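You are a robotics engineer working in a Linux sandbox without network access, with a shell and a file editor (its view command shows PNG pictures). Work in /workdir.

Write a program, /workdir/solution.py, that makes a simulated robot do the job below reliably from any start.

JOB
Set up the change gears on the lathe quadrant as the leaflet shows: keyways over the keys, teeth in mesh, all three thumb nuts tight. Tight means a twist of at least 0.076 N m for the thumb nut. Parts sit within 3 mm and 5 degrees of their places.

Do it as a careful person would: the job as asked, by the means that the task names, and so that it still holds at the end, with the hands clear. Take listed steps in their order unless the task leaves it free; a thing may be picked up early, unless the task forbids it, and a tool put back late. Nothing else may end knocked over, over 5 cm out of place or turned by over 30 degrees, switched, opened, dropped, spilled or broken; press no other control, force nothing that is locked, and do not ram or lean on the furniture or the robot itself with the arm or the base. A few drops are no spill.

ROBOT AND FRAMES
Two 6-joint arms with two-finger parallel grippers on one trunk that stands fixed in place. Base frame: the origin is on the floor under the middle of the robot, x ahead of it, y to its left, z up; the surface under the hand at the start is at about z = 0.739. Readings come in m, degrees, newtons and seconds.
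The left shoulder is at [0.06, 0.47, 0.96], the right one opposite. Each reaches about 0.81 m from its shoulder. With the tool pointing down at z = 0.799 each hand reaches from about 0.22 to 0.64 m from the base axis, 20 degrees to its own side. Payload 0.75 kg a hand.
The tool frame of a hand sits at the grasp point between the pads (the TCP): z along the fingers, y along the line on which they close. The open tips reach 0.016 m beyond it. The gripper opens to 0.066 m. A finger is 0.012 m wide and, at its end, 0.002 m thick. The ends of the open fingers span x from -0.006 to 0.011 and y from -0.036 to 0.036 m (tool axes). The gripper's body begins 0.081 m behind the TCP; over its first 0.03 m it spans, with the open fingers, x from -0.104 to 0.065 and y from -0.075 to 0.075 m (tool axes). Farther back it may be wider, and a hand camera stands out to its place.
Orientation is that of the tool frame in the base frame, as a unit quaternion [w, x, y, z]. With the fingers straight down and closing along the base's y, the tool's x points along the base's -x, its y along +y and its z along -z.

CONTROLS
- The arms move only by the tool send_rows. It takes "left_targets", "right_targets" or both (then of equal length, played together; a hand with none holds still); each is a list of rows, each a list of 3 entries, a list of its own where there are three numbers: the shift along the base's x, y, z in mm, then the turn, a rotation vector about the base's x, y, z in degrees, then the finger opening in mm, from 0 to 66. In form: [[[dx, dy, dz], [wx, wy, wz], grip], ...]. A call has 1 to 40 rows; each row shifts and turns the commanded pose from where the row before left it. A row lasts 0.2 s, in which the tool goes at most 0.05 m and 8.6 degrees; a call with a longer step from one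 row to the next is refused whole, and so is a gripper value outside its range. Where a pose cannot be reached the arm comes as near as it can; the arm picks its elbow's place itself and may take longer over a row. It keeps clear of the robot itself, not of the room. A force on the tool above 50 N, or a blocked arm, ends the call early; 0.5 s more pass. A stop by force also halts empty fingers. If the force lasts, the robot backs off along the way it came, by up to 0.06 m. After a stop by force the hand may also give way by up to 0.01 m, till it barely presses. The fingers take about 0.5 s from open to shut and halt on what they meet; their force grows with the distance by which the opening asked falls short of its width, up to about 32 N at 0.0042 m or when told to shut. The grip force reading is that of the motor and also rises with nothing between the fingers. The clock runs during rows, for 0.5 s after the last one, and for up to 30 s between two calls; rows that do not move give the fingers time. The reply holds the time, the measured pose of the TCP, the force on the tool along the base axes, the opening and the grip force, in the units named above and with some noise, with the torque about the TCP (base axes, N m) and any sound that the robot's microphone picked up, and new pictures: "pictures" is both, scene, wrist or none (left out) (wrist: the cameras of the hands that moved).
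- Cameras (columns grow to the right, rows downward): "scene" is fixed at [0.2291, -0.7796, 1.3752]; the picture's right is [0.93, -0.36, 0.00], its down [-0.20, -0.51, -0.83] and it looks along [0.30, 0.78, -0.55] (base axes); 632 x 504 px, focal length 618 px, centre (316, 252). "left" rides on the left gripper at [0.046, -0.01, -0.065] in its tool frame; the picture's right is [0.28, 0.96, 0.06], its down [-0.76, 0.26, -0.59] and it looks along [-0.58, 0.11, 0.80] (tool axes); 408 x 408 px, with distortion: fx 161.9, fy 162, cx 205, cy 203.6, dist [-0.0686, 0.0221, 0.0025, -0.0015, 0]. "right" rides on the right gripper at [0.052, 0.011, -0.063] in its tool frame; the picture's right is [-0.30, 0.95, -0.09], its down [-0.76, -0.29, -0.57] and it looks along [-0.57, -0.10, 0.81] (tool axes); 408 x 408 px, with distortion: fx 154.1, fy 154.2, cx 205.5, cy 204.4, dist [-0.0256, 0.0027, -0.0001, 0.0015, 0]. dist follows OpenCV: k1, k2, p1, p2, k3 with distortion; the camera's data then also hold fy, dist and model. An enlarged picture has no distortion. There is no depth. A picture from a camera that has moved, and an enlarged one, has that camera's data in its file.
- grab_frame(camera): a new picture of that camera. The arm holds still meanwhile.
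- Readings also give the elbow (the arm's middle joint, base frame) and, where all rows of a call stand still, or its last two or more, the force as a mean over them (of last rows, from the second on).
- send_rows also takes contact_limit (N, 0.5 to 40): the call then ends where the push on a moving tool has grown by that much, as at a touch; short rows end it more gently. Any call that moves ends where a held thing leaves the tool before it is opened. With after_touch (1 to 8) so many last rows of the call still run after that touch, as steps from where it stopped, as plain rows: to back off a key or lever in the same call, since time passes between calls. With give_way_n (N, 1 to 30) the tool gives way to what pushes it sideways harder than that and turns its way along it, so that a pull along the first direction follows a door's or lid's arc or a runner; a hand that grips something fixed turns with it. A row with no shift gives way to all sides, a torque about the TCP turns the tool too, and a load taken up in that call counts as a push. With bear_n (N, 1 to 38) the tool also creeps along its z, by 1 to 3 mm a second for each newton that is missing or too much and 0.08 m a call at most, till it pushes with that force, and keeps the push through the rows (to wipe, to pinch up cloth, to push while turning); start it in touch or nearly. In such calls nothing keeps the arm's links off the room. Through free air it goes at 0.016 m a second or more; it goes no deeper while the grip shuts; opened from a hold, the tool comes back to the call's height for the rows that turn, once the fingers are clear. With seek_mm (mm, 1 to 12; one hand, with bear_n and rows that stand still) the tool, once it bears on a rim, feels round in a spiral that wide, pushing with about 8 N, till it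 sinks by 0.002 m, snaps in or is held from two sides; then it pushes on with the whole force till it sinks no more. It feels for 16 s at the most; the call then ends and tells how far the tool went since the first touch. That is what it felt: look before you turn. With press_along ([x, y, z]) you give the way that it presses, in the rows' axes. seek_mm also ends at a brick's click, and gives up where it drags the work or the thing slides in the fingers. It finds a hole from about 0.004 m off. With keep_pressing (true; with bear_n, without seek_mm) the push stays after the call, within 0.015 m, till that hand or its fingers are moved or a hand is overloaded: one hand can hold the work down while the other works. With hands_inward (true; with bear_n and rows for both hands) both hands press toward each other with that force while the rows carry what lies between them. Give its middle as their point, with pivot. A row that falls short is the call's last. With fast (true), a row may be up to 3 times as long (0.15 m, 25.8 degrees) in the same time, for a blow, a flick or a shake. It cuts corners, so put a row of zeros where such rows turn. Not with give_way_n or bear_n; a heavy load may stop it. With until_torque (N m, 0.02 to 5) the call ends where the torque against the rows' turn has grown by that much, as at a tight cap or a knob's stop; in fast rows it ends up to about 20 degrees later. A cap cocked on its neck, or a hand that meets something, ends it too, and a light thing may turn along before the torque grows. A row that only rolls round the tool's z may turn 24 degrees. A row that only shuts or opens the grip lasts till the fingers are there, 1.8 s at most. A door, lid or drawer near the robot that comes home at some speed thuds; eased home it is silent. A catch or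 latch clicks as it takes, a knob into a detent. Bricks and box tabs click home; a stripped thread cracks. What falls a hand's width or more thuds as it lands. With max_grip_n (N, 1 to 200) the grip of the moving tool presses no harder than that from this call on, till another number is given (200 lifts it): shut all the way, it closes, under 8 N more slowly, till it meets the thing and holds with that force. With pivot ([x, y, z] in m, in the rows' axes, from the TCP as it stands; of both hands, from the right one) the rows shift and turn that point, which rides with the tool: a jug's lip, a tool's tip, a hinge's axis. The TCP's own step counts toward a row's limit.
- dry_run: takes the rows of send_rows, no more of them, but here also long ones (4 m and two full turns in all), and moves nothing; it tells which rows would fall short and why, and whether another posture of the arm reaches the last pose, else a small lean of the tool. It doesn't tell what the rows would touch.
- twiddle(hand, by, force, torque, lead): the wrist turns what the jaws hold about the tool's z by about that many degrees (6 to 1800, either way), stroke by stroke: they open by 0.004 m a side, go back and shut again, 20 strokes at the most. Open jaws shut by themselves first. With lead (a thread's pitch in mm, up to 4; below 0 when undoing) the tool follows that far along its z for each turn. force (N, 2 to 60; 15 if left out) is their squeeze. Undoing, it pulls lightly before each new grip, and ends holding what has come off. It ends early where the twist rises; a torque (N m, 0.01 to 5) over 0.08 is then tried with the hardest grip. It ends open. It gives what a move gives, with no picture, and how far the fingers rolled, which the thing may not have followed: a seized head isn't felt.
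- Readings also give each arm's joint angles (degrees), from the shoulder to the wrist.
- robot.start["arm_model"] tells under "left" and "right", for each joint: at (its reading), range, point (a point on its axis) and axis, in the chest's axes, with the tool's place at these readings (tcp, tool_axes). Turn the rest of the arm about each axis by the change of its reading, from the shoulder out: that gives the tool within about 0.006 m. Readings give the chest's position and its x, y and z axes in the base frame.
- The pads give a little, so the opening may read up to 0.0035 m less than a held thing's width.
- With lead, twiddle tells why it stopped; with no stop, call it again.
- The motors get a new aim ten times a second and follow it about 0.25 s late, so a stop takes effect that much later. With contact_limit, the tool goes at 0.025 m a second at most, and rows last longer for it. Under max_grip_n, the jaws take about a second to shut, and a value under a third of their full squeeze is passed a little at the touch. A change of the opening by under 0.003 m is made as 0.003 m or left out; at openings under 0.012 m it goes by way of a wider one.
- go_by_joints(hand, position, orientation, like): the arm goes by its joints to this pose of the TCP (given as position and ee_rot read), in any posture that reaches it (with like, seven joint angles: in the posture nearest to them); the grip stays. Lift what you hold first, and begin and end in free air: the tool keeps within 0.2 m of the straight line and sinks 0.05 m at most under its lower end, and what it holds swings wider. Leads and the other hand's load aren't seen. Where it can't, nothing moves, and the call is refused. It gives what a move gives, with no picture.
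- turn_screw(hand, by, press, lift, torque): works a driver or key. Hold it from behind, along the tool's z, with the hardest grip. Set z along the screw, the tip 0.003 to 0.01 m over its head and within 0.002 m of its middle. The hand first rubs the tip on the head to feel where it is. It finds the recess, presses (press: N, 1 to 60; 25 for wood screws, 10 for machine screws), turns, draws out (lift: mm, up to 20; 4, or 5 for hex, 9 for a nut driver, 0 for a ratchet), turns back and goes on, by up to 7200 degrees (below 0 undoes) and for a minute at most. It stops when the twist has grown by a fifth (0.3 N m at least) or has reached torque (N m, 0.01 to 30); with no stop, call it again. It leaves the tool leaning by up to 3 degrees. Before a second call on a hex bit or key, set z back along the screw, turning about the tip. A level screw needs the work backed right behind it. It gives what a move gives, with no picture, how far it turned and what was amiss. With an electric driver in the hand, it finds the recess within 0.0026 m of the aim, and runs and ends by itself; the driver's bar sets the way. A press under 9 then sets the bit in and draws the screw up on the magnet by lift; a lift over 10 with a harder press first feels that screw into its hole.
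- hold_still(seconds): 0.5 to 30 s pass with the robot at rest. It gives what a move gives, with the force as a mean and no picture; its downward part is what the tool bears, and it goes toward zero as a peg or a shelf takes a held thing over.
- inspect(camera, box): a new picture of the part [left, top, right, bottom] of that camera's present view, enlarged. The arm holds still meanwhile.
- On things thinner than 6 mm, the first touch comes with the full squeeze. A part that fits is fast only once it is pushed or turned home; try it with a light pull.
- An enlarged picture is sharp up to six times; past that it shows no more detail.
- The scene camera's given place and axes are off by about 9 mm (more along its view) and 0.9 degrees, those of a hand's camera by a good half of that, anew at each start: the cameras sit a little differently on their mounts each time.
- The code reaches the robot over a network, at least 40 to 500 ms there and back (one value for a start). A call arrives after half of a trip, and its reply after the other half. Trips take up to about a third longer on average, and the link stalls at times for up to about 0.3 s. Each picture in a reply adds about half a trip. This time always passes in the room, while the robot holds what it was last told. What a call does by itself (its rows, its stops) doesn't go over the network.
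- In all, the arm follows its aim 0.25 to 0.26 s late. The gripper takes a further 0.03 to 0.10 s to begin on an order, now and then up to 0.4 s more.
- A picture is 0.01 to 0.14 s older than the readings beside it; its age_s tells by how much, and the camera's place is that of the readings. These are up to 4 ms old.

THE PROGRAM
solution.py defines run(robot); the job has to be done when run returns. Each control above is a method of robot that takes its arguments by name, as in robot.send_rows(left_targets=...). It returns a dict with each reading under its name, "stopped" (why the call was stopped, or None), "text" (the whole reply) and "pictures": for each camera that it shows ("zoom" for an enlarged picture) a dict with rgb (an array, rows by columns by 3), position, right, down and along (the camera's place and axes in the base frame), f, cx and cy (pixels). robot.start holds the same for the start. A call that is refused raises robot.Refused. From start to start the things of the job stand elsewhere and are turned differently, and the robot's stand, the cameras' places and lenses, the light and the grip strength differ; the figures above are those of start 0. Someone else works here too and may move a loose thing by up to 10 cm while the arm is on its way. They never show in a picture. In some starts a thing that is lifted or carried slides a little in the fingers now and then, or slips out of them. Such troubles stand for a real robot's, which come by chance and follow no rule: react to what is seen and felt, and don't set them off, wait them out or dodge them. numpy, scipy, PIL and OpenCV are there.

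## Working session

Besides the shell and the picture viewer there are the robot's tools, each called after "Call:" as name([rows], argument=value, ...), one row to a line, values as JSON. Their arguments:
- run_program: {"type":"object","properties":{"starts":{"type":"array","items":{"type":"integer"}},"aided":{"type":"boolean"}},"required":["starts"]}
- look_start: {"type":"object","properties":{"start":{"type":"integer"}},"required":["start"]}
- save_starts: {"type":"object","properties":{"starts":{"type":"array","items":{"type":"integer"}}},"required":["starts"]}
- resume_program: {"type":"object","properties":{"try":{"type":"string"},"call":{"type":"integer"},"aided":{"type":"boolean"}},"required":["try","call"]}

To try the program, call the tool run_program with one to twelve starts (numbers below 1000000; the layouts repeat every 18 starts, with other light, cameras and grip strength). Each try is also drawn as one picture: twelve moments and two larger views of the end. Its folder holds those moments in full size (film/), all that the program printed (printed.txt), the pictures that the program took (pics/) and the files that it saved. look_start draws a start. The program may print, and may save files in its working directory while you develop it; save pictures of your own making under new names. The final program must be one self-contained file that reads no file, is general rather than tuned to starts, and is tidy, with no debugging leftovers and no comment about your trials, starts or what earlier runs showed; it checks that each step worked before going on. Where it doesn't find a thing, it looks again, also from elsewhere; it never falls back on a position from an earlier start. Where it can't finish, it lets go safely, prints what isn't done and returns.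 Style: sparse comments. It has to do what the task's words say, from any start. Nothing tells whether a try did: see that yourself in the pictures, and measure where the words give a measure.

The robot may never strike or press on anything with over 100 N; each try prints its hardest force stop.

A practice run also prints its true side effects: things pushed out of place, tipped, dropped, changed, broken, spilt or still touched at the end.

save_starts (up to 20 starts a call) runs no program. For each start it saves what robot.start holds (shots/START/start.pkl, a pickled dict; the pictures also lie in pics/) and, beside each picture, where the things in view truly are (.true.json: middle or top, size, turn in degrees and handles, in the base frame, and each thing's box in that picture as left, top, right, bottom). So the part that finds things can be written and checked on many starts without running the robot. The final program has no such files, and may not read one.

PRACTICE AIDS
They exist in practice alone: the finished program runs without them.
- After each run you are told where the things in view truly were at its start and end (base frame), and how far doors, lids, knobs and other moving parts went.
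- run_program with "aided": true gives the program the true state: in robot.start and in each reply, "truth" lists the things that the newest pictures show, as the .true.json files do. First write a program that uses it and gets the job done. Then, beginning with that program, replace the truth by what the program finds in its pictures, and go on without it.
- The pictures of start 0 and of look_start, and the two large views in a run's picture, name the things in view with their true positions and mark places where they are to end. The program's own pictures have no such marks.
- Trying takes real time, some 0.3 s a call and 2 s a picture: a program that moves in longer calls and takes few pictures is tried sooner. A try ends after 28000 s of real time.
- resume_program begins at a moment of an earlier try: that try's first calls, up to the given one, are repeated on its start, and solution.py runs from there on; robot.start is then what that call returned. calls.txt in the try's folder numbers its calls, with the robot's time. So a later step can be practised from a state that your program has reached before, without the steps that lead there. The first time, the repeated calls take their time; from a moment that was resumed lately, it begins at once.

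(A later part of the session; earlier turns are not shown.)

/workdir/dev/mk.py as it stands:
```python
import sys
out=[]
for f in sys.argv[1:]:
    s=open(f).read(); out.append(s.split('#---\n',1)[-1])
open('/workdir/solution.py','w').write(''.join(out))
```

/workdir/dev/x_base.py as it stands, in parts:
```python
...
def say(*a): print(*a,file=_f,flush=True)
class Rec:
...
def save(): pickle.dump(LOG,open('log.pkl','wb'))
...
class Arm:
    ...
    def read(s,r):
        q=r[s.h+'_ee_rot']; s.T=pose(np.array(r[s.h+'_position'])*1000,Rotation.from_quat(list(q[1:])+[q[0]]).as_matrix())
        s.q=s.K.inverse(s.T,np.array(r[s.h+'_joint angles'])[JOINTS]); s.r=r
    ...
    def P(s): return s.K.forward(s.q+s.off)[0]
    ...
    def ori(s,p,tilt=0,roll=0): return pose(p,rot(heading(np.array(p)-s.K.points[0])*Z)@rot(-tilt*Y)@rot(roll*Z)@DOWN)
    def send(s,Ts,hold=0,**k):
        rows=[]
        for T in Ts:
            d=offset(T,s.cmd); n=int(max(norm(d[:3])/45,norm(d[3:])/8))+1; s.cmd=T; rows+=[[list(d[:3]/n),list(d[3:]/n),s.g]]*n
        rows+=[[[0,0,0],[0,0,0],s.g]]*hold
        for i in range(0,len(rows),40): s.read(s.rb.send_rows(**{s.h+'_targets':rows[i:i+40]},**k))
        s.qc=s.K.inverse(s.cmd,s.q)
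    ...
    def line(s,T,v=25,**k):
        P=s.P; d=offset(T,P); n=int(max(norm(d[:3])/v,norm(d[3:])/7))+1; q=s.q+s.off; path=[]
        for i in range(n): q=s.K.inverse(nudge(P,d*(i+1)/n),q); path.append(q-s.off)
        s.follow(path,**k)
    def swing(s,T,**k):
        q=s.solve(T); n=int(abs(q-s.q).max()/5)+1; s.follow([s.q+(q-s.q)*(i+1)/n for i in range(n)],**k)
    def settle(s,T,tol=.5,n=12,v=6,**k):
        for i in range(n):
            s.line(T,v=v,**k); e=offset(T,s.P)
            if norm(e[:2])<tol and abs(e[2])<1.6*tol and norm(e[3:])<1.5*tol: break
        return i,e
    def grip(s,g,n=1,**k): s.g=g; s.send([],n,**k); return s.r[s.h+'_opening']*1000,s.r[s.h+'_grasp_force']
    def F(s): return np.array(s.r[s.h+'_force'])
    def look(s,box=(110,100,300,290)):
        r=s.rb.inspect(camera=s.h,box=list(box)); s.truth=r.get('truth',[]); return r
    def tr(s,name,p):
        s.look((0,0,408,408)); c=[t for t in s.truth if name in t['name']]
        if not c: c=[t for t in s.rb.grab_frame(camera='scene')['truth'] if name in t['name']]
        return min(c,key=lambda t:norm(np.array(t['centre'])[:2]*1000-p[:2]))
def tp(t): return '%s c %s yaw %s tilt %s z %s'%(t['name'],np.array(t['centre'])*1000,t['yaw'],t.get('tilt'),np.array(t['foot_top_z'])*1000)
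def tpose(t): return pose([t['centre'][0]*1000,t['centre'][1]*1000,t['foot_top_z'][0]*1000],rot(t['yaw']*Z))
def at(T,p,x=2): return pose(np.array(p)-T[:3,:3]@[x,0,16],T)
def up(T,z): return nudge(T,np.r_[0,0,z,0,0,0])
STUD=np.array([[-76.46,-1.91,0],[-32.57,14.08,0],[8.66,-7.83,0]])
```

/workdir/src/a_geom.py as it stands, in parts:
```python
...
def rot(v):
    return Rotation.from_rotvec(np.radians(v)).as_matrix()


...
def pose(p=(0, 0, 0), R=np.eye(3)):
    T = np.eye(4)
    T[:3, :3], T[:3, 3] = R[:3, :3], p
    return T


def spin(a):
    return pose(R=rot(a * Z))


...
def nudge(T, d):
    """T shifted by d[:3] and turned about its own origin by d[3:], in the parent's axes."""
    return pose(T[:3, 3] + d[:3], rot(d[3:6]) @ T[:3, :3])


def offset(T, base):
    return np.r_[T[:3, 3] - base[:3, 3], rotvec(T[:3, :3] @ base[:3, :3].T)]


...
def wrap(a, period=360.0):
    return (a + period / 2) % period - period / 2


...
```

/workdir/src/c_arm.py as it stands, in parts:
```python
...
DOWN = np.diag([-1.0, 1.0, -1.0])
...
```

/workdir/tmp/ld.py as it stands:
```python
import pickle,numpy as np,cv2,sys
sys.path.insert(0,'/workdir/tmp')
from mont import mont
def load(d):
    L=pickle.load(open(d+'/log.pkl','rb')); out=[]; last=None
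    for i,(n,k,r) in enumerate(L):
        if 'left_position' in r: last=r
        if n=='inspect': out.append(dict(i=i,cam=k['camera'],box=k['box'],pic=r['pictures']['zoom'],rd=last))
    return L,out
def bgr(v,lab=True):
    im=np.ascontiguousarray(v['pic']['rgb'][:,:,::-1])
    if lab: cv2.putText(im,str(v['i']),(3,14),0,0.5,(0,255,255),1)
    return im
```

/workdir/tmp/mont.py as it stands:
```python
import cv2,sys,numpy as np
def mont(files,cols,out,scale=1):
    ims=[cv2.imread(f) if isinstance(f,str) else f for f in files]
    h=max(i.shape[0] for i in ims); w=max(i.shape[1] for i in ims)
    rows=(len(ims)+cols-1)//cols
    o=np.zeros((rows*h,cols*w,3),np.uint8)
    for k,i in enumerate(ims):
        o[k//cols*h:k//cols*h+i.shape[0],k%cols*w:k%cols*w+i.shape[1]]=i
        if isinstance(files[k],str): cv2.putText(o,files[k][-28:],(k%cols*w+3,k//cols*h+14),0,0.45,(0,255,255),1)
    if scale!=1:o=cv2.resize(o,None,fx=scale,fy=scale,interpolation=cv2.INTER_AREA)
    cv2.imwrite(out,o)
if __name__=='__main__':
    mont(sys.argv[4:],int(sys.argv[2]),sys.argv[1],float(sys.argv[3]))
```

Call:
run_program(starts=[0], aided=true)

```text
start 0: the program ran to its end; ended at 232 s after 211 calls; force stops 0; side effects: none; picture: runs/014_start0/film.png
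truly, at the start (base frame, m): lathe quadrant middle [0.55, 0.023, 0.765], turned -81.0 degrees; keyed bush middle [0.62, 0.425, 0.763], turned -94.0 degrees; keyed bush middle [0.436, 0.304, 0.763], turned 60.0 degrees; keyed bush middle [0.465, 0.25, 0.763], turned 175.0 degrees; small steel gear middle [0.619, -0.295, 0.764], turned -100.0 degrees; large iron gear middle [0.626, -0.396, 0.764], turned 123.0 degrees; small brass gear middle [0.617, 0.378, 0.764], turned -93.0 degrees; large fibre gear middle [0.617, 0.278, 0.764], turned -58.0 degrees; gear spacer middle [0.537, 0.328, 0.764], turned 180.0 degrees; gear spacer middle [0.542, -0.351, 0.764], turned -176.0 degrees; thumb nut middle [0.462, -0.278, 0.758], turned -136.0 degrees; thumb nut middle [0.627, -0.218, 0.746], turned -31.0 degrees; thumb nut middle [0.471, -0.201, 0.746], turned -59.0 degrees; gear parts board middle [0.547, 0.328, 0.751], turned -90.0 degrees; gear parts board middle [0.552, -0.35, 0.751], turned -86.0 degrees
truly, at the end (base frame, m): lathe quadrant middle [0.328, -0.039, 0.765], turned -97.0 degrees; keyed bush middle [0.62, 0.425, 0.763], turned -94.0 degrees; keyed bush middle [0.336, 0.041, 0.77], turned -98.0 degrees; keyed bush middle [0.347, -0.007, 0.77], turned -98.0 degrees; small steel gear middle [0.619, -0.295, 0.764], turned -100.0 degrees; large iron gear middle [0.626, -0.396, 0.764], turned 123.0 degrees; small brass gear middle [0.617, 0.378, 0.764], turned -93.0 degrees; large fibre gear middle [0.617, 0.278, 0.764], turned -58.0 degrees; gear spacer middle [0.537, 0.328, 0.764], turned 180.0 degrees; gear spacer middle [0.542, -0.351, 0.764], turned -176.0 degrees; thumb nut middle [0.462, -0.278, 0.758], turned -136.0 degrees; thumb nut middle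 [0.627, -0.218, 0.746], turned -31.0 degrees; thumb nut middle [0.471, -0.201, 0.746], turned -59.0 degrees; gear parts board middle [0.552, -0.35, 0.751], turned -86.0 degrees; gear parts board middle [0.547, 0.328, 0.751], turned -90.0 degrees; brown postal box left front ear middle [0.277, -0.762, 0.74], turned to 0.0 degrees (shut 90.0, open 0.0)
truly, parts that move: brown postal box left back ear turns from 90 (shut) to 0 (open) degrees: 0 at the start, 0 to 0 on the way, 0 at the end; brown postal box left side turns from 90 (shut) to 0 (open) degrees: 0 at the start, 0 to 0 on the way, 0 at the end; brown postal box left front ear turns from 90 (shut) to 0 (open) degrees: 0 at the start, 0 to 0 on the way, 0 at the end
```

```bash
cd /workdir && tail -n +11 $(ls -d runs/* | tail -1)/out.txt | sed 's/array//; s/lathe quadrant//; s/keyed bush//; s/tilt 0 z .739. 791..//; s/  */ /g'
```

```text
bush 0 82.11079127324957
(5, ([-0.42, -0.3 , -0.53, -0.26, 0.11, 0.18]))
(5, ([ 0.57, 0.03, -0.38, -0.05, 0.01, 0.18]))
 c [436. 304. 763.] yaw 60.0 tilt 0 z [751. 776.]
grip (15.9, 32.2)
 c [434. 305. 763.] yaw 60.0 tilt 0 z [751. 776.]
 c [435. 304. 839.] yaw 60.0 tilt 1 z [827. 852.] [438.65 304.25 855.4 ] [-0.15 0.06 -0.07]
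 c [334. 39. 807.] yaw -97.0 tilt 1 z [794. 820.]
inhand [-3.16 1.45 2.79 -0.26 0.34 0.18]
35 (9, ([-0.68, 0.88, -0.25, 0.06, 0.11, -0.11])) [ 1.17 -1.31 35.07 0. 0. 0. ] 1 [-1.2 2. -4.5] 0.0159 [' c [328. -39. 765.] yaw -97.0 ']
30 (2, ([ 0.1 , 0.18, -0.76, 0.07, 0.09, 0.11])) [ 0.17 -0.31 31.07 0. 0. 0. ] 1 [-0.8 1. 1.5] 0.0159 [' c [328. -39. 765.] yaw -97.0 ']
27 (6, ([ 0.23, 0. , -0.28, -0.08, 0.09, 0.06])) [ 0.17 -0.31 27.07 0. 0. 0. ] 1 [-5.2 7.4 0.5] 0.0159 [' c [328. -39. 765.] yaw -97.0 ']
24 (1, ([-0.08, 0.82, -1.58, 0.17, 0.14, 0.09])) [ 0.17 -1.31 26.07 0. 0. 0. ] 1 [-3.1 4.4 5. ] 0.0159 [' c [328. -39. 765.] yaw -97.0 ']
21 (1, ([-0.22, 0.93, -4.48, 0.43, 0.19, 0.03])) [ 0.17 -1.31 26.07 0. 0. 0. ] 1 [ 1.1 -2.8 13.7] 0.0159 [' c [328. -39. 765.] yaw -97.0 ']
18 (1, ([-0.62, 1.13, -7.28, 0.42, 0.19, 0.1 ])) [ 0.17 -1.31 26.07 0. 0. 0. ] 1 [-8.3 12.8 16.2] 0.0159 [' c [328. -39. 765.] yaw -97.0 ']
14 (1, ([-0.44, 1.45, -4.68, 0.19, 0.11, 0.07])) [ 0.17 -0.31 19.07 0. 0. 0. ] 4 [-8.5 12.7 17.7] 0.0159 [' c [328. -39. 765.] yaw -97.0 ']
10 (1, ([-0.84, 0.79, 2.51, 0.22, 0.06, 0.03])) [ 1.17 -1.31 9.07 0. 0. -1. ] 1 [-4.9 7. -4.4] 0.0159 [' c [329. -40. 765.] yaw -97.0 ']
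6 (1, ([-0.37, -0.07, 0.55, -0.05, -0.16, 0.03])) [ 0.17 0.69 6.07 0. 0. -1. ] 1 [ 3.5 -4.3 0.7] 0.0159 [' c [328. -39. 765.] yaw -97.0 ']
3 (1, ([ 0.17, -0.21, 1.89, -0.26, -0.08, 0.07])) [ 0.17 0.69 2.07 0. 0. -1. ] 1 [-5.6 8.2 -1.2] 0.0159 [' c [328. -39. 765.] yaw -97.0 ']
0 (0, ([-0.19, -0.09, -0.12, -0.17, -0.01, 0.09])) [ 0.17 0.69 1.07 0. 0. -1. ] 1 [ 1.5 -1.3 3.1] 0.0159 [' c [328. -39. 765.] yaw -97.0 ']
-2 (1, ([-0.13, -0.15, -1.36, 0.02, 0.13, -0.13])) [ 0.17 -0.31 1.07 0. 0. -1. ] 0 [ 3.4 -3.2 11.4] 0.0159 [' c [328. -39. 765.] yaw -97.0 ']
end [ 0.17 -0.31 1.07 0. 0. -1. ] 0
bush 135 140.34605406151573
(1, ([ 0.27, -0.51, 0.72, 0.25, -0.1 , -0.21]))
(9, ([-0.3 , -0.51, 0.22, -0.04, 0.18, 0.04]))
 c [465. 250. 763.] yaw 175.0 tilt 0 z [751. 776.]
grip (15.9, 31.7)
 c [464. 249. 763.] yaw 175.0 tilt 0 z [751. 776.]
 c [465. 246. 846.] yaw 175.0 tilt 0 z [833. 858.] [467.01 247.27 853.17] [ 0.18 0.1 -0.01]
 c [347. -6. 807.] yaw -97.0 tilt 1 z [794. 819.]
inhand [ 0.16 -0.41 1.62 -0.03 -0.12 -0.12]
35 (8, ([ 0.13, -0.2 , -0.26, -0.1 , -0.1 , -0. ])) [ 0.07 -0.29 35.07 0. 0. 0. ] 0 [ 0.8 -1.5 -1.1] 0.0159 [' c [328. -39. 765.] yaw -97.0 ']
30 (9, ([-0.36, -0.05, 2.26, -0.03, 0.12, -0.05])) [ 0.07 -0.29 27.07 0. 0. 0. ] 0 [ 8.8 -14. -2.7] 0.0156 [' c [328. -39. 765.] yaw -97.0 ']
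27 (9, ([ 0.17, -0.39, 0.99, 0. , 0.01, -0.02])) [ 0.07 -0.29 26.07 0. 0. 0. ] 0 [ 1.2 -0.4 -3. ] 0.0156 [' c [328. -39. 765.] yaw -97.0 ']
24 (1, ([-0.21, 0.23, -2.41, 0.11, 0.04, -0.03])) [ 0.07 -0.29 26.07 0. 0. 0. ] 0 [-2.3 5.2 1.8] 0.0156 [' c [328. -39. 765.] yaw -97.0 ']
21 (1, ([-0.5 , -0.39, -1.1 , -0.11, -0.03, -0.11])) [ 0.07 -0.29 21.07 0. 0. 0. ] 0 [-0.3 3.9 2.4] 0.0156 [' c [328. -39. 765.] yaw -97.0 ']
18 (1, ([-0.16, -0.47, -1.04, -0.13, 0.06, 0.04])) [ 0.07 -0.29 19.07 0. 0. 0. ] 0 [-8. 14.1 1.1] 0.0156 [' c [328. -39. 765.] yaw -97.0 ']
14 (1, ([-0.27, -0.39, 0.18, 0.02, -0.03, -0.12])) [ 0.07 -0.29 14.07 0. 0. 0. ] 0 [-8.4 12.4 1.4] 0.0156 [' c [328. -39. 765.] yaw -97.0 ']
10 (1, ([-0.27, -0.67, 1.25, -0.34, -0.03, 0.02])) [0.07 0.71 9.07 0. 0. 0. ] 0 [-2.3 5.5 -3.7] 0.0156 [' c [328. -39. 765.] yaw -97.0 ']
6 (0, ([-0.37, -0.26, -0.66, -0. , 0.06, 0.07])) [ 0.07 -0.29 7.07 0. 0. -1. ] 0 [-3.8 7. 1.4] 0.0156 [' c [328. -39. 765.] yaw -97.0 ']
3 (1, ([-0.45, -0.06, 0.45, -0.21, -0.01, -0.03])) [ 0.07 -0.29 3.07 0. 0. 0. ] 0 [-0.6 3.5 1.8] 0.0156 [' c [328. -39. 765.] yaw -97.0 ']
0 (0, ([-0.28, -0.16, -0.56, 0.01, 0.04, 0.02])) [ 0.07 -0.29 1.07 0. 0. -1. ] 0 [ 4.4 -5.9 3.3] 0.0156 [' c [328. -39. 765.] yaw -97.0 ']
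-2 (1, ([-0.24, -0.15, -2.47, 0.23, 0.1 , 0.04])) [ 0.07 -0.29 1.07 0. 0. -1. ] 0 [ 5.8 -6.9 7.9] 0.0156 [' c [328. -39. 765.] yaw -97.0 ']
end [ 0.07 -0.29 1.07 0. 0. -1. ] 0
```

```bash
cd /workdir && python3 - <<'E'
import sys; sys.path.insert(0,'tmp')
from ld import *
L,V=load('runs/014_start0')
a=[v for v in V if v['box'][0]==110]
b=[v for v in V if v['box'][0]==0]
mont([bgr(v) for v in a[1:7]]+[bgr(v) for v in (b[11],b[12],b[16])],3,'tmp/a.png')
E
ls runs/014_start0/film
```

```text
00_0s.png
01_16s.png
02_33s.png
03_53s.png
04_73s.png
05_89s.png
06_106s.png
07_126s.png
08_149s.png
09_175s.png
10_205s.png
11_232s.png
```

View /workdir/tmp/a.png

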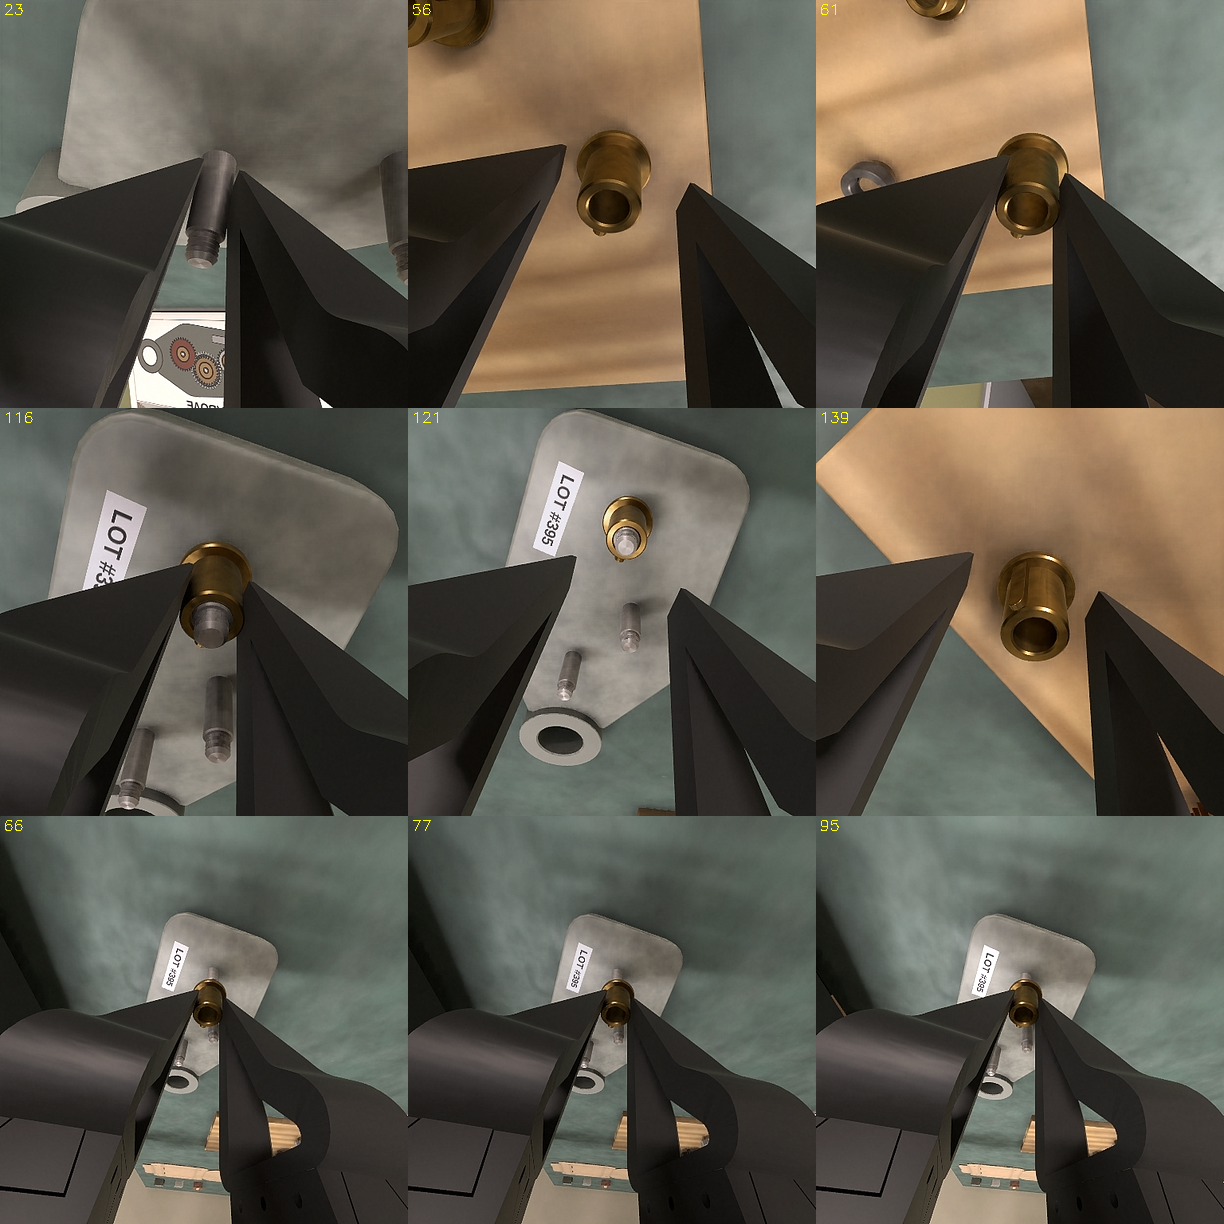

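```bash
cd /workdir
tail -3 runs/014_start0/calls.txt; cat >> dev/x_base.py <<'E'
def resume(rb,run):
    G=pickle.load(open('/workdir/runs/%s/log.pkl'%run,'rb')); out=[]
    for h in('left','right'):
        A=Arm(rb,h,G[0][2]); A.cmd=pose(np.array(G[0][2][h+'_position'])*1000,DOWN)
        for n,k,r in G:
            for row in k.get(h+'_targets',[]): A.cmd=nudge(A.cmd,np.r_[row[0],row[1]]); A.g=row[2]
        out.append(A)
    return out
E
cat > dev/x6.py <<'E'
#---
def run(robot):
    rb=Rec(robot); S=1.055; L,R=resume(rb,'014_start0')
    def short(r): return [l for l in r['text'].split('\n') if not l.startswith(('left','chest','right_el','right_ee'))]
    try:
        L.swing(L.ori([300,450,1000])); Q=pose([328,-39,739],rot(-97*Z))
        for k,p in enumerate(([462,-278],[471,-201])):
            R.swing(R.ori([*p,850])); B=tpose(R.tr('nut',np.array(p))); R.swing(R.ori([*B[:2,3],800])); B=tpose(R.tr('nut',B[:3,3]))
            D=Q@pose(S*(STUD[k]+40.5*Z)); G=at(R.ori(B[:3,3]),B[:3,3]+4*Z,0)
            R.g=40; say(R.settle(up(G,25),1)); say(R.settle(G,.6)); R.look()
            say('grip',R.grip(0,2)); R.line(up(G,80)); R.look()
            G=at(R.ori(D[:3,3]),D[:3,3]+4*Z,0); R.swing(up(G,50)); R.settle(up(G,20),1); t=R.tr('nut',D[:3,3]); say(tp(t)); d=R.P[:3,3]-tpose(t)[:3,3]; say('inhand',d); G=pose(D[:3,3]+d,G)
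            for z in(14,11,8,6,4):
                e=R.settle(up(G,z),.5,10 if z>10 else 1); t=R.tr('nut',D[:3,3]); say(z,e,offset(tpose(t),D),t.get('tilt'),R.F(),R.r['right_opening'])
            R.look()
            if k==0:
              for i in range(8):
                r=rb.twiddle(hand='right',by=360,lead=1.25,torque=.1); R.read(r); say(short(r)); t=R.tr('nut',D[:3,3]); say(offset(tpose(t),D),t,tp(R.tr('quadrant',D[:3,3]))); R.look()
              R.cmd=R.T.copy()
            else:
              R.grip(36,2); t=R.tr('nut',D[:3,3]); say('released',offset(tpose(t),D),t.get('tilt')); R.look()
            R.grip(36); R.line(up(G,70)); R.look()
    finally: save()
E
python3 dev/mk.py src/a_geom.py src/b_vision.py src/c_arm.py dev/x_base.py dev/x6.py
```

```text
209 230.5 s inspect
210 230.9 s inspect
211 231.3 s inspect
```

Call:
resume_program(try="014_start0", call=211, aided=true)

```text
start 0: the program ran to its end; ended at 404 s after 141 calls; force stops 0; side effects: none; picture: runs/015_start0/film.png
truly, at the start (base frame, m): lathe quadrant middle [0.55, 0.023, 0.765], turned -81.0 degrees; keyed bush middle [0.62, 0.425, 0.763], turned -94.0 degrees; keyed bush middle [0.436, 0.304, 0.763], turned 60.0 degrees; keyed bush middle [0.465, 0.25, 0.763], turned 175.0 degrees; small steel gear middle [0.619, -0.295, 0.764], turned -100.0 degrees; large iron gear middle [0.626, -0.396, 0.764], turned 123.0 degrees; small brass gear middle [0.617, 0.378, 0.764], turned -93.0 degrees; large fibre gear middle [0.617, 0.278, 0.764], turned -58.0 degrees; gear spacer middle [0.537, 0.328, 0.764], turned 180.0 degrees; gear spacer middle [0.542, -0.351, 0.764], turned -176.0 degrees; thumb nut middle [0.462, -0.278, 0.758], turned -136.0 degrees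; thumb nut middle [0.627, -0.218, 0.746], turned -31.0 degrees; thumb nut middle [0.471, -0.201, 0.746], turned -59.0 degrees; gear parts board middle [0.547, 0.328, 0.751], turned -90.0 degrees; gear parts board middle [0.552, -0.35, 0.751], turned -86.0 degrees
truly, at the end (base frame, m): lathe quadrant middle [0.328, -0.039, 0.765], turned -97.0 degrees; keyed bush middle [0.62, 0.425, 0.763], turned -94.0 degrees; keyed bush middle [0.335, 0.041, 0.77], turned -98.0 degrees; keyed bush middle [0.347, -0.007, 0.77], turned -98.0 degrees; small steel gear middle [0.619, -0.295, 0.764], turned -100.0 degrees; large iron gear middle [0.626, -0.396, 0.764], turned 123.0 degrees; small brass gear middle [0.617, 0.378, 0.764], turned -93.0 degrees; large fibre gear middle [0.617, 0.278, 0.764], turned -58.0 degrees; gear spacer middle [0.537, 0.328, 0.764], turned 180.0 degrees; gear spacer middle [0.542, -0.351, 0.764], turned -176.0 degrees; thumb nut middle [0.335, 0.041, 0.799], turned -138.0 degrees; thumb nut middle [0.627, -0.218, 0.746], turned -31.0 degrees; thumb nut middle [0.347, -0.007, 0.799], turned -35.0 degrees; gear parts board middle [0.547, 0.328, 0.751], turned -90.0 degrees; gear parts board middle [0.552, -0.35, 0.751], turned -86.0 degrees
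truly, parts that move: brown postal box left back ear turns from 90 (shut) to 0 (open) degrees: 0 at the start, 0 to 0 on the way, 0 at the end
```

```bash
cd /workdir && cat $(ls -d runs/* | tail -1)/out.txt | sed 's/array//; s/lathe quadrant//; s/right_//g; s/tilt 0 z .739. 791..//; s/  */ /g'
```

```text
(2, ([ 0.22, -0.49, -1.26, 0.08, -0.36, -0.13]))
(6, ([ 0.46, 0.12, 0.11, 0.01, -0.15, -0.17]))
grip (23.900000000000002, 31.8)
thumb nut c [337. 42. 805.] yaw -106.0 tilt 1 z [797. 812.]
inhand [-1.08 0.03 23.43]
14 (9, ([ 0.12, -1.17, -3.09, 0.15, -0.1 , -0.03])) [ 0.17 1.69 18.27 0. 0. -7. ] 1 [-2.3 -3.5 -2.4] 0.0239
11 (0, ([-0.08, -0.29, -0.39, 0.09, -0.01, -0.04])) [-0.83 -0.31 11.27 0. 0. -7. ] 1 [10. 17.3 -3.3] 0.0239
8 (0, ([ 0.32, 1. , -2.09, 0.09, -0.01, -0.05])) [-0.83 -1.31 10.27 0. 0. -7. ] 0 [1.6 4. 0.6] 0.0239
6 (0, ([ 0.12, 0.11, -3.99, 0.09, -0.01, -0.05])) [-0.83 -0.31 10.27 0. 0. -7. ] 0 [ -9.9 -20. 1.7] 0.0239
4 (0, ([-0.47, -0.5 , -5.88, -0.12, 0.13, -0.05])) [ 0.17 0.69 9.27 0. 0. -7. ] 0 [3.6 7.7 9.4] 0.0239
['clock: 303.3', 'position: [0.3336, 0.0421, 0.8212]', 'force: [-6.7, -13.5, 0.4]', 'mean force: [-5.56, -9.86, -0.24]', 'moment: [0.05, -0.11, -0.05]', 'opening: 0.038', 'grasp_force: 0.1', 'joint angles: [61.7, 57.3, 0.0, 42.4, 0.5, 80.2, 49.4]', 'fingers rolled: 22.0', 'strokes: 2', 'stopped: the twist at the wrist rose to the torque asked for']
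[ 0.17 -0.31 9.27 0. 0. -26. ] {'name': 'thumb nut', 'centre': [0.336, 0.041, 0.799], 'size': [0.025, 0.025, 0.015], 'yaw': -123.0, 'tilt': 0, 'foot_top_z': [0.791, 0.806]} c [328. -39. 765.] yaw -97.0 
['clock: 318.5', 'position: [0.3338, 0.0422, 0.8214]', 'force: [-6.4, -12.3, 0.2]', 'mean force: [-6.27, -10.43, -0.48]', 'moment: [0.07, -0.11, -0.09]', 'opening: 0.038', 'grasp_force: 0.0', 'joint angles: [61.7, 57.3, 0.0, 42.4, 0.6, 80.1, 95.7]', 'fingers rolled: 21.0', 'strokes: 2', 'stopped: the twist at the wrist rose to the torque asked for']
[ -0.83 -0.31 9.27 0. 0. -41. ] {'name': 'thumb nut', 'centre': [0.335, 0.041, 0.799], 'size': [0.025, 0.025, 0.015], 'yaw': -138.0, 'tilt': 0, 'foot_top_z': [0.791, 0.806]} c [328. -39. 765.] yaw -97.0 
['clock: 322.3', 'position: [0.3342, 0.0418, 0.8217]', 'force: [-5.3, -8.3, -0.9]', 'mean force: [-3.05, -5.6, 0.22]', 'moment: [0.0, -0.09, -0.07]', 'opening: 0.0099', 'grasp_force: 0.1', 'joint angles: [61.7, 57.3, 0.0, 42.5, 0.4, 80.1, 95.7]', 'fingers rolled: 0.0', 'strokes: 0', 'stopped: the grip shut on nothing']
[ -0.83 -0.31 9.27 0. 0. -41. ] {'name': 'thumb nut', 'centre': [0.335, 0.041, 0.799], 'size': [0.025, 0.025, 0.015], 'yaw': -138.0, 'tilt': 0, 'foot_top_z': [0.791, 0.806]} c [328. -39. 765.] yaw -97.0 
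['clock: 325.8', 'position: [0.3357, 0.043, 0.8215]', 'force: [5.0, 9.2, 0.6]', 'mean force: [4.67, 8.76, 0.48]', 'moment: [-0.08, 0.08, 0.02]', 'opening: 0.0', 'grasp_force: 23.3', 'joint angles: [61.7, 57.3, 0.0, 42.5, 0.3, 79.6, 95.7]', 'fingers rolled: 0.0', 'strokes: 0', 'stopped: the jaws are shut, and hold nothing']
[ -0.83 -0.31 9.27 0. 0. -41. ] {'name': 'thumb nut', 'centre': [0.335, 0.041, 0.799], 'size': [0.025, 0.025, 0.015], 'yaw': -138.0, 'tilt': 0, 'foot_top_z': [0.791, 0.806]} c [328. -39. 765.] yaw -97.0 
['clock: 329.2', 'position: [0.3357, 0.043, 0.8215]', 'force: [5.0, 8.1, -0.4]', 'mean force: [4.93, 8.88, 0.33]', 'moment: [-0.08, 0.05, 0.02]', 'opening: 0.0', 'grasp_force: 22.5', 'joint angles: [61.7, 57.3, 0.0, 42.5, 0.3, 79.6, 95.7]', 'fingers rolled: 0.0', 'strokes: 0', 'stopped: the jaws are shut, and hold nothing']
[ -0.83 -0.31 9.27 0. 0. -41. ] {'name': 'thumb nut', 'centre': [0.335, 0.041, 0.799], 'size': [0.025, 0.025, 0.015], 'yaw': -138.0, 'tilt': 0, 'foot_top_z': [0.791, 0.806]} c [328. -39. 765.] yaw -97.0 
['clock: 332.8', 'position: [0.3357, 0.043, 0.8215]', 'force: [4.4, 8.1, -0.1]', 'mean force: [4.89, 8.68, 0.53]', 'moment: [-0.05, 0.07, 0.02]', 'opening: 0.0', 'grasp_force: 22.8', 'joint angles: [61.7, 57.3, 0.0, 42.5, 0.3, 79.6, 95.7]', 'fingers rolled: 0.0', 'strokes: 0', 'stopped: the jaws are shut, and hold nothing']
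[ -0.83 -0.31 9.27 0. 0. -41. ] {'name': 'thumb nut', 'centre': [0.335, 0.041, 0.799], 'size': [0.025, 0.025, 0.015], 'yaw': -138.0, 'tilt': 0, 'foot_top_z': [0.791, 0.806]} c [328. -39. 765.] yaw -97.0 
['clock: 336.3', 'position: [0.3357, 0.043, 0.8215]', 'force: [4.2, 8.1, 0.8]', 'mean force: [4.79, 8.55, 0.45]', 'moment: [-0.04, 0.08, 0.02]', 'opening: 0.0', 'grasp_force: 22.9', 'joint angles: [61.7, 57.3, 0.0, 42.5, 0.3, 79.6, 95.7]', 'fingers rolled: 0.0', 'strokes: 0', 'stopped: the jaws are shut, and hold nothing']
[ -0.83 -0.31 9.27 0. 0. -41. ] {'name': 'thumb nut', 'centre': [0.335, 0.041, 0.799], 'size': [0.025, 0.025, 0.015], 'yaw': -138.0, 'tilt': 0, 'foot_top_z': [0.791, 0.806]} c [328. -39. 765.] yaw -97.0 
['clock: 339.8', 'position: [0.3357, 0.043, 0.8215]', 'force: [4.5, 9.7, -0.6]', 'mean force: [4.86, 8.61, 0.42]', 'moment: [-0.06, 0.05, 0.03]', 'opening: 0.0', 'grasp_force: 23.1', 'joint angles: [61.7, 57.3, 0.0, 42.5, 0.3, 79.6, 95.7]', 'fingers rolled: 0.0', 'strokes: 0', 'stopped: the jaws are shut, and hold nothing']
[ -0.83 -0.31 9.27 0. 0. -41. ] {'name': 'thumb nut', 'centre': [0.335, 0.041, 0.799], 'size': [0.025, 0.025, 0.015], 'yaw': -138.0, 'tilt': 0, 'foot_top_z': [0.791, 0.806]} c [328. -39. 765.] yaw -97.0 
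(8, ([ 0.78, -0.05, -0.68, -0.04, 0.02, 0.02]))
(5, ([ 0.13, 0. , -0.44, -0.02, -0.1 , -0.12]))
grip (24.2, 32.1)
thumb nut c [348. -7. 809.] yaw -35.0 tilt 0 z [801. 816.]
inhand [-0.27 -0.21 20.31]
14 (9, ([-0.56, -0.02, -0.95, -0.03, 0.14, -0.03])) [ 1.07 -0.29 15.27 0. 0. 62. ] 0 [-2.2 -3. 0.7] 0.0242
11 (0, ([-0.35, -0.03, -0.73, -0.28, 0.12, -0.04])) [ 0.07 -0.29 12.27 0. 0. 62. ] 0 [0.8 0.3 2.8] 0.0242
8 (0, ([ 0.24, -0.02, -1.25, 0.18, -0.01, -0.04])) [ 0.07 -0.29 9.27 0. 0. 63. ] 0 [-4.5 -8.6 3.3] 0.0242
6 (0, ([ 0.14, -0.02, -3.15, 0.18, -0.01, -0.04])) [ 0.07 -0.29 9.27 0. 0. 62. ] 0 [3.2 4.2 9.2] 0.0242
4 (0, ([ 0.15, -0.02, -5.14, 0.03, 0.03, -0.04])) [ 0.07 -0.29 9.27 0. 0. 62. ] 0 [ 1.9 3.1 13.7] 0.0242
released [ 0.07 -0.29 10.27 0. 0. 62. ] 0
```

```bash
cd /workdir && python3 - <<'E'
import sys; sys.path.insert(0,'tmp')
from ld import *
L,V=load('runs/015_start0')
a=[v for v in V if v['box'][0]==110]
mont([bgr(v) for v in a[0:6]+a[-3:]],3,'tmp/a.png')
for i,(n,k,r) in enumerate(L[45:62]):
    if 'right_position' in r: print(i+45,n,r['right_position'],r['right_joint angles'],r['right_moment'],r['clock'])
E
```

```text
45 send_rows [0.3354, 0.0437, 0.8154] [61.6, 57.6, 0.0, 43.0, 0.6, 78.6, 1.9] [-0.08, -0.1, -0.01] 286.2
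47 send_rows [0.336, 0.0443, 0.8153] [61.6, 57.7, 0.0, 42.9, 0.6, 78.4, 1.9] [-0.37, 0.16, 0.01] 287.6
50 twiddle [0.3336, 0.0421, 0.8212] [61.7, 57.3, 0.0, 42.4, 0.5, 80.2, 49.4] [0.05, -0.11, -0.05] 303.3
54 twiddle [0.3338, 0.0422, 0.8214] [61.7, 57.3, 0.0, 42.4, 0.6, 80.1, 95.7] [0.07, -0.11, -0.09] 318.5
58 twiddle [0.3342, 0.0418, 0.8217] [61.7, 57.3, 0.0, 42.5, 0.4, 80.1, 95.7] [0.0, -0.09, -0.07] 322.3
```

View /workdir/tmp/a.png

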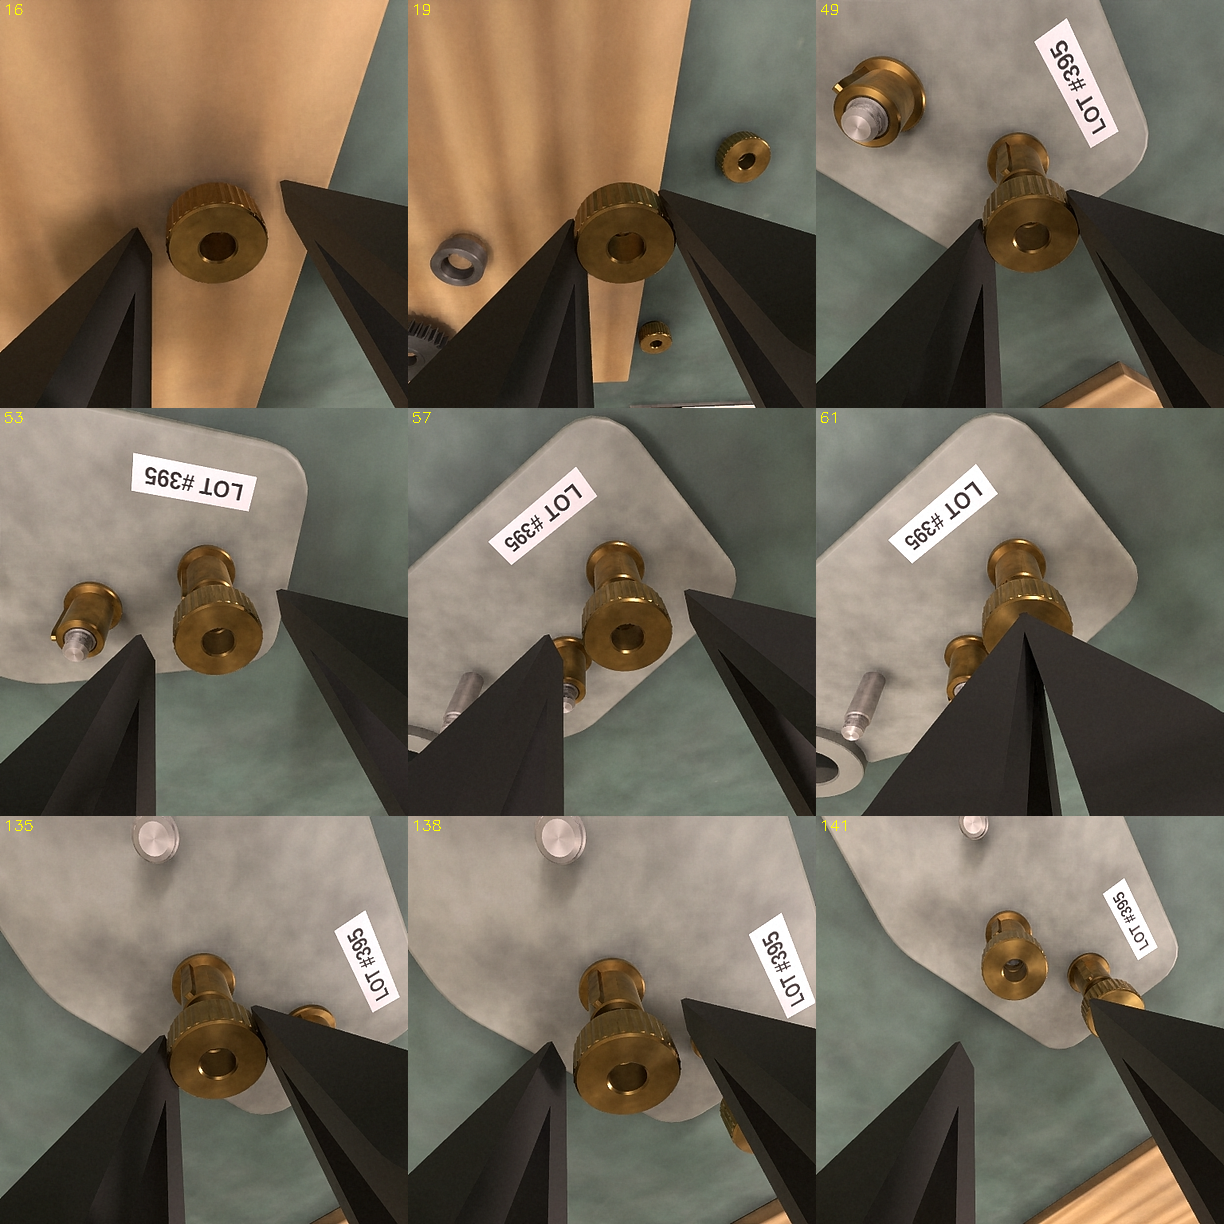

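```bash
cd /workdir && python3 - <<'E'
s=open('dev/x6.py').read()
a=s.index("            if k==0:"); b=s.index("            R.grip(36); R.line")
s=s[:a]+'''            R.learn=False
            for st in range(10):
                T0=R.cmd.copy(); n=int((160-R.q[5])/60)
                for j in range(n):
                    R.send([R.cmd@pose([0,0,1.25*a/360])@spin(a) for a in np.arange(1,9)*7.5]); t=R.tr('nut',D[:3,3]); lag=wrap(R.qc[5]-R.q[5])
                    say(st,'q6 %.1f lag %.1f'%(R.q[5],lag),offset(tpose(t),D)[[0,1,2,5]],t['tilt'],offset(R.P,G)[:3],R.F()[2],R.r['right_moment'][2],R.r['right_opening'],[l for l in R.r['text'].split('\\n') if 'sound' in l or 'heard' in l],[(t['yaw']) for t in R.truth if 'quad' in t['name']])
                    if lag>4: break
                if lag>4: break
                R.grip(36); T=at(R.ori(D[:3,3],0,140),tpose(t)[:3,3]+4*Z,0); R.learn=True; R.swing(T); R.settle(T,.6); R.grip(0)
            R.look(); R.learn=True
'''+s[b:]
s=s.replace("(14,11,8,6,4)","(14,11,8,7)").replace("enumerate(([462,-278],[471,-201]))","enumerate(([471,-201],))")
open('dev/x6.py','w').write(s)
E
python3 dev/mk.py src/a_geom.py src/b_vision.py src/c_arm.py dev/x_base.py dev/x6.py
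```

```text
(no output)
```

Call:
resume_program(try="014_start0", call=211, aided=true)

```text
start 0: the program ran to its end; ended at 621 s after 242 calls; force stops 0; side effects: none; picture: runs/016_start0/film.png
truly, at the start (base frame, m): lathe quadrant middle [0.55, 0.023, 0.765], turned -81.0 degrees; keyed bush middle [0.62, 0.425, 0.763], turned -94.0 degrees; keyed bush middle [0.436, 0.304, 0.763], turned 60.0 degrees; keyed bush middle [0.465, 0.25, 0.763], turned 175.0 degrees; small steel gear middle [0.619, -0.295, 0.764], turned -100.0 degrees; large iron gear middle [0.626, -0.396, 0.764], turned 123.0 degrees; small brass gear middle [0.617, 0.378, 0.764], turned -93.0 degrees; large fibre gear middle [0.617, 0.278, 0.764], turned -58.0 degrees; gear spacer middle [0.537, 0.328, 0.764], turned 180.0 degrees; gear spacer middle [0.542, -0.351, 0.764], turned -176.0 degrees; thumb nut middle [0.462, -0.278, 0.758], turned -136.0 degrees; thumb nut middle [0.627, -0.218, 0.746], turned -31.0 degrees; thumb nut middle [0.471, -0.201, 0.746], turned -59.0 degrees; gear parts board middle [0.547, 0.328, 0.751], turned -90.0 degrees; gear parts board middle [0.552, -0.35, 0.751], turned -86.0 degrees
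truly, at the end (base frame, m): lathe quadrant middle [0.334, -0.02, 0.765], turned -99.0 degrees; keyed bush middle [0.62, 0.425, 0.763], turned -94.0 degrees; keyed bush middle [0.345, 0.06, 0.77], turned -100.0 degrees; keyed bush middle [0.354, 0.012, 0.77], turned -100.0 degrees; small steel gear middle [0.619, -0.295, 0.764], turned -100.0 degrees; large iron gear middle [0.626, -0.396, 0.764], turned 123.0 degrees; small brass gear middle [0.617, 0.378, 0.764], turned -93.0 degrees; large fibre gear middle [0.617, 0.278, 0.764], turned -58.0 degrees; gear spacer middle [0.537, 0.328, 0.764], turned 180.0 degrees; gear spacer middle [0.542, -0.351, 0.764], turned -176.0 degrees; thumb nut middle [0.462, -0.278, 0.758], turned -136.0 degrees; thumb nut middle [0.627, -0.218, 0.746], turned -31.0 degrees; thumb nut middle [0.345, 0.06, 0.793], turned -135.0 degrees; gear parts board middle [0.547, 0.328, 0.751], turned -90.0 degrees
truly, parts that move: brown postal box left front ear turns from 90 (shut) to 0 (open) degrees: 0 at the start, 0 to 0 on the way, 0 at the end
```

```bash
cd /workdir && cat $(ls -d runs/* | tail -1)/out.txt | sed 's/array//; s/lathe quadrant//; s/right_//g; s/tilt 0 z .739. 791..//; s/  */ /g'
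```

```text
(4, ([ 0.27, 0.07, -0.2 , 0.28, -0.25, -0.09]))
(1, ([ 0.22, 0.4 , -0.83, 0.03, 0.15, 0.24]))
grip (24.2, 32.2)
thumb nut c [337. 40. 808.] yaw -31.0 tilt 0 z [800. 815.]
inhand [-0.87 0.53 20.56]
14 (9, ([-0.57, -0.1 , -3.65, -0.18, 0.24, 0.12])) [ 1.17 1.69 17.27 0. 0. 66. ] 2 [ -8.8 -13.6 1.3] 0.0242
11 (5, ([ 0.33, -0.2 , -0.35, -0.01, -0.06, 0.01])) [ 0.17 1.69 10.27 0. 0. 66. ] 2 [ 2.7 5. -1.3] 0.0242
8 (0, ([ 0.04, -0.6 , -1.35, -0.06, 0.04, 0.01])) [ 0.17 1.69 8.27 0. 0. 66. ] 2 [0.4 0.1 2.4] 0.0242
7 (0, ([-0.06, -0.7 , -2.15, -0.06, 0.04, 0.01])) [ 0.17 1.69 8.27 0. 0. 66. ] 2 [0.7 1.7 4.3] 0.0242
0 q6 61.5 lag 0.7 [ 3.17 -0.31 8.27 6. ] 2 [ 3.06 -1.88 9.23] 6.2 0.09 0.0242 [] [-97.0]
0 q6 121.5 lag 0.7 [ 2.17 -0.31 8.27 -54. ] 2 [ 1.87 -2.88 9.05] 3.0 0.1 0.0242 [] [-97.0]
1 q6 -79.1 lag 0.6 [ 3.17 -0.31 -2.73 -103. ] 28 [ 3.45 -2.31 8.17] -0.5 0.12 0.0237 [] [-97.0]
1 q6 -19.6 lag 1.1 [ 2.17 -0.31 -2.73 -163. ] 28 [ 2.25 -1.8 7.96] 3.1 0.12 0.0237 [] [-98.0]
1 q6 40.8 lag 0.7 [ -0.83 2.69 -0.73 137. ] 27 [-0.85 0.89 9.94] 0.8 0.11 0.0237 [] [-98.0]
1 q6 100.6 lag 0.9 [ 0.17 4.69 -0.73 77. ] 27 [-0.84 2.9 9.01] -1.7 0.12 0.0237 [] [-98.0]
2 q6 -78.7 lag 0.7 [ 2.17 3.69 1.27 17. ] 1 [ 1.34 2.66 -0.54] -0.1 0.14 0.0239 [] [-98.0]
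2 q6 -18.9 lag 0.8 [ 2.17 4.69 5.27 -43. ] 1 [2.13 3.95 3.05] 1.3 0.09 0.0239 [] [-98.0]
2 q6 41.0 lag 0.9 [ 3.17 4.69 4.27 -103. ] 1 [3.33 3.46 2.05] 2.4 0.11 0.0239 [] [-98.0]
2 q6 101.1 lag 0.8 [ 2.17 3.69 0.27 -163. ] 1 [ 2.93 2.26 -1.05] 2.4 0.13 0.0239 [] [-98.0]
3 q6 -78.8 lag 0.6 [ 3.17 5.69 9.27 136. ] 0 [4.03 3.26 7.35] 5.6 0.14 0.0237 [] [-98.0]
3 q6 -19.1 lag 0.9 [ 4.17 6.69 9.27 76. ] 0 [3.53 3.95 7.15] 8.4 0.1 0.0237 [] [-98.0]
3 q6 41.4 lag 0.4 [ 4.17 6.69 9.27 16. ] 0 [2.04 4.67 7.02] 0.1 0.1 0.0237 [] [-98.0]
3 q6 101.2 lag 0.6 [ 4.17 6.69 9.27 -44. ] 0 [2.43 5.96 6.71] 3.1 0.1 0.0237 [] [-98.0]
4 q6 -78.7 lag 0.3 [ 3.17 5.69 9.27 -103. ] 0 [4.03 3.92 8.08] 0.3 0.13 0.0237 [] [-98.0]
4 q6 -18.8 lag 0.3 [ 3.17 6.69 8.27 -164. ] 0 [2.93 3.53 7.97] 0.6 0.09 0.0237 [] [-98.0]
4 q6 41.2 lag 0.3 [ 4.17 6.69 8.27 136. ] 0 [2.42 4.63 7.44] 0.4 0.08 0.0237 [] [-98.0]
4 q6 101.4 lag 0.2 [ 3.17 6.69 8.27 76. ] 0 [1.93 5.44 7.43] -3.1 0.09 0.0237 [] [-98.0]
5 q6 -79.1 lag 0.3 [ 3.17 6.69 8.27 17. ] 0 [2.93 4.53 6.47] 0.0 0.15 0.0237 [] [-98.0]
5 q6 -18.9 lag 0.1 [ 3.17 6.69 7.27 -43. ] 0 [2.43 4.14 6.36] -0.5 0.11 0.0237 [] [-98.0]
5 q6 41.0 lag 0.3 [ 3.17 6.69 7.27 -103. ] 0 [2.03 4.44 6.15] -0.7 0.14 0.0237 [] [-98.0]
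5 q6 101.1 lag 0.1 [ 3.17 6.69 7.27 -163. ] 0 [2.13 4.94 5.94] 0.0 0.12 0.0237 [] [-98.0]
6 q6 -78.7 lag 0.1 [ 4.17 8.69 7.27 138. ] 0 [6.31 5.41 9.76] -0.2 0.14 0.0237 [] [-98.0]
6 q6 -18.8 lag 0.2 [ 6.17 11.69 7.27 79. ] 0 [5.51 6.32 9.54] 2.9 0.19 0.0237 [] [-99.0]
6 q6 41.0 lag 0.3 [ 6.17 11.69 6.27 19. ] 0 [3.11 8.62 9.41] 0.0 0.16 0.0237 [] [-99.0]
6 q6 101.1 lag 0.3 [ 6.17 11.69 6.27 -41. ] 0 [ 3.31 11.04 9.17] 0.2 0.1 0.0237 [] [-99.0]
7 q6 -79.0 lag 0.2 [ 6.17 13.69 6.27 -99. ] 0 [ 8.48 10.36 8.64] 1.9 0.1 0.0237 [] [-99.0]
7 q6 -19.3 lag 0.5 [ 7.17 14.69 6.27 -159. ] 0 [ 7.07 10.36 8.44] 5.7 0.13 0.0237 [] [-99.0]
7 q6 41.0 lag 0.2 [ 7.17 14.69 6.27 141. ] 0 [ 4.88 11.86 8.02] 5.0 0.12 0.0237 [] [-99.0]
7 q6 100.8 lag 0.4 [ 7.17 14.69 5.27 81. ] 0 [ 4.89 14.57 8.08] -0.6 0.11 0.0237 [] [-99.0]
8 q6 -78.9 lag 0.3 [ 7.17 15.69 5.27 23. ] 0 [ 9.04 12.9 4.15] 1.5 0.11 0.0239 [] [-99.0]
8 q6 -18.8 lag 0.2 [ 8.17 16.69 5.27 -37. ] 0 [ 8.24 13. 3.74] 0.4 0.11 0.0239 [] [-99.0]
8 q6 40.9 lag 0.6 [ 8.17 16.69 5.27 -97. ] 0 [ 6.24 14.6 3.71] 0.3 0.11 0.0239 [] [-99.0]
8 q6 101.0 lag 0.4 [ 8.17 16.69 4.27 -158. ] 0 [ 6.64 16.52 3.57] 0.7 0.09 0.0239 [] [-99.0]
9 q6 -78.7 lag 0.0 [ 8.17 16.69 4.27 143. ] 0 [ 9.04 14.88 3.74] -2.8 0.06 0.0239 [] [-99.0]
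9 q6 -18.7 lag -0.0 [ 9.17 17.69 4.27 83. ] 0 [ 8.43 14.76 3.65] -4.4 0.15 0.0239 [] [-99.0]
9 q6 41.4 lag -0.2 [ 9.17 17.69 4.27 22. ] 0 [ 7.73 16.08 3.31] 0.2 0.14 0.0239 [] [-99.0]
9 q6 101.1 lag 0.2 [ 9.17 17.69 4.27 -37. ] 0 [ 7.74 16.81 3.08] 0.2 0.14 0.0239 [] [-99.0]
```

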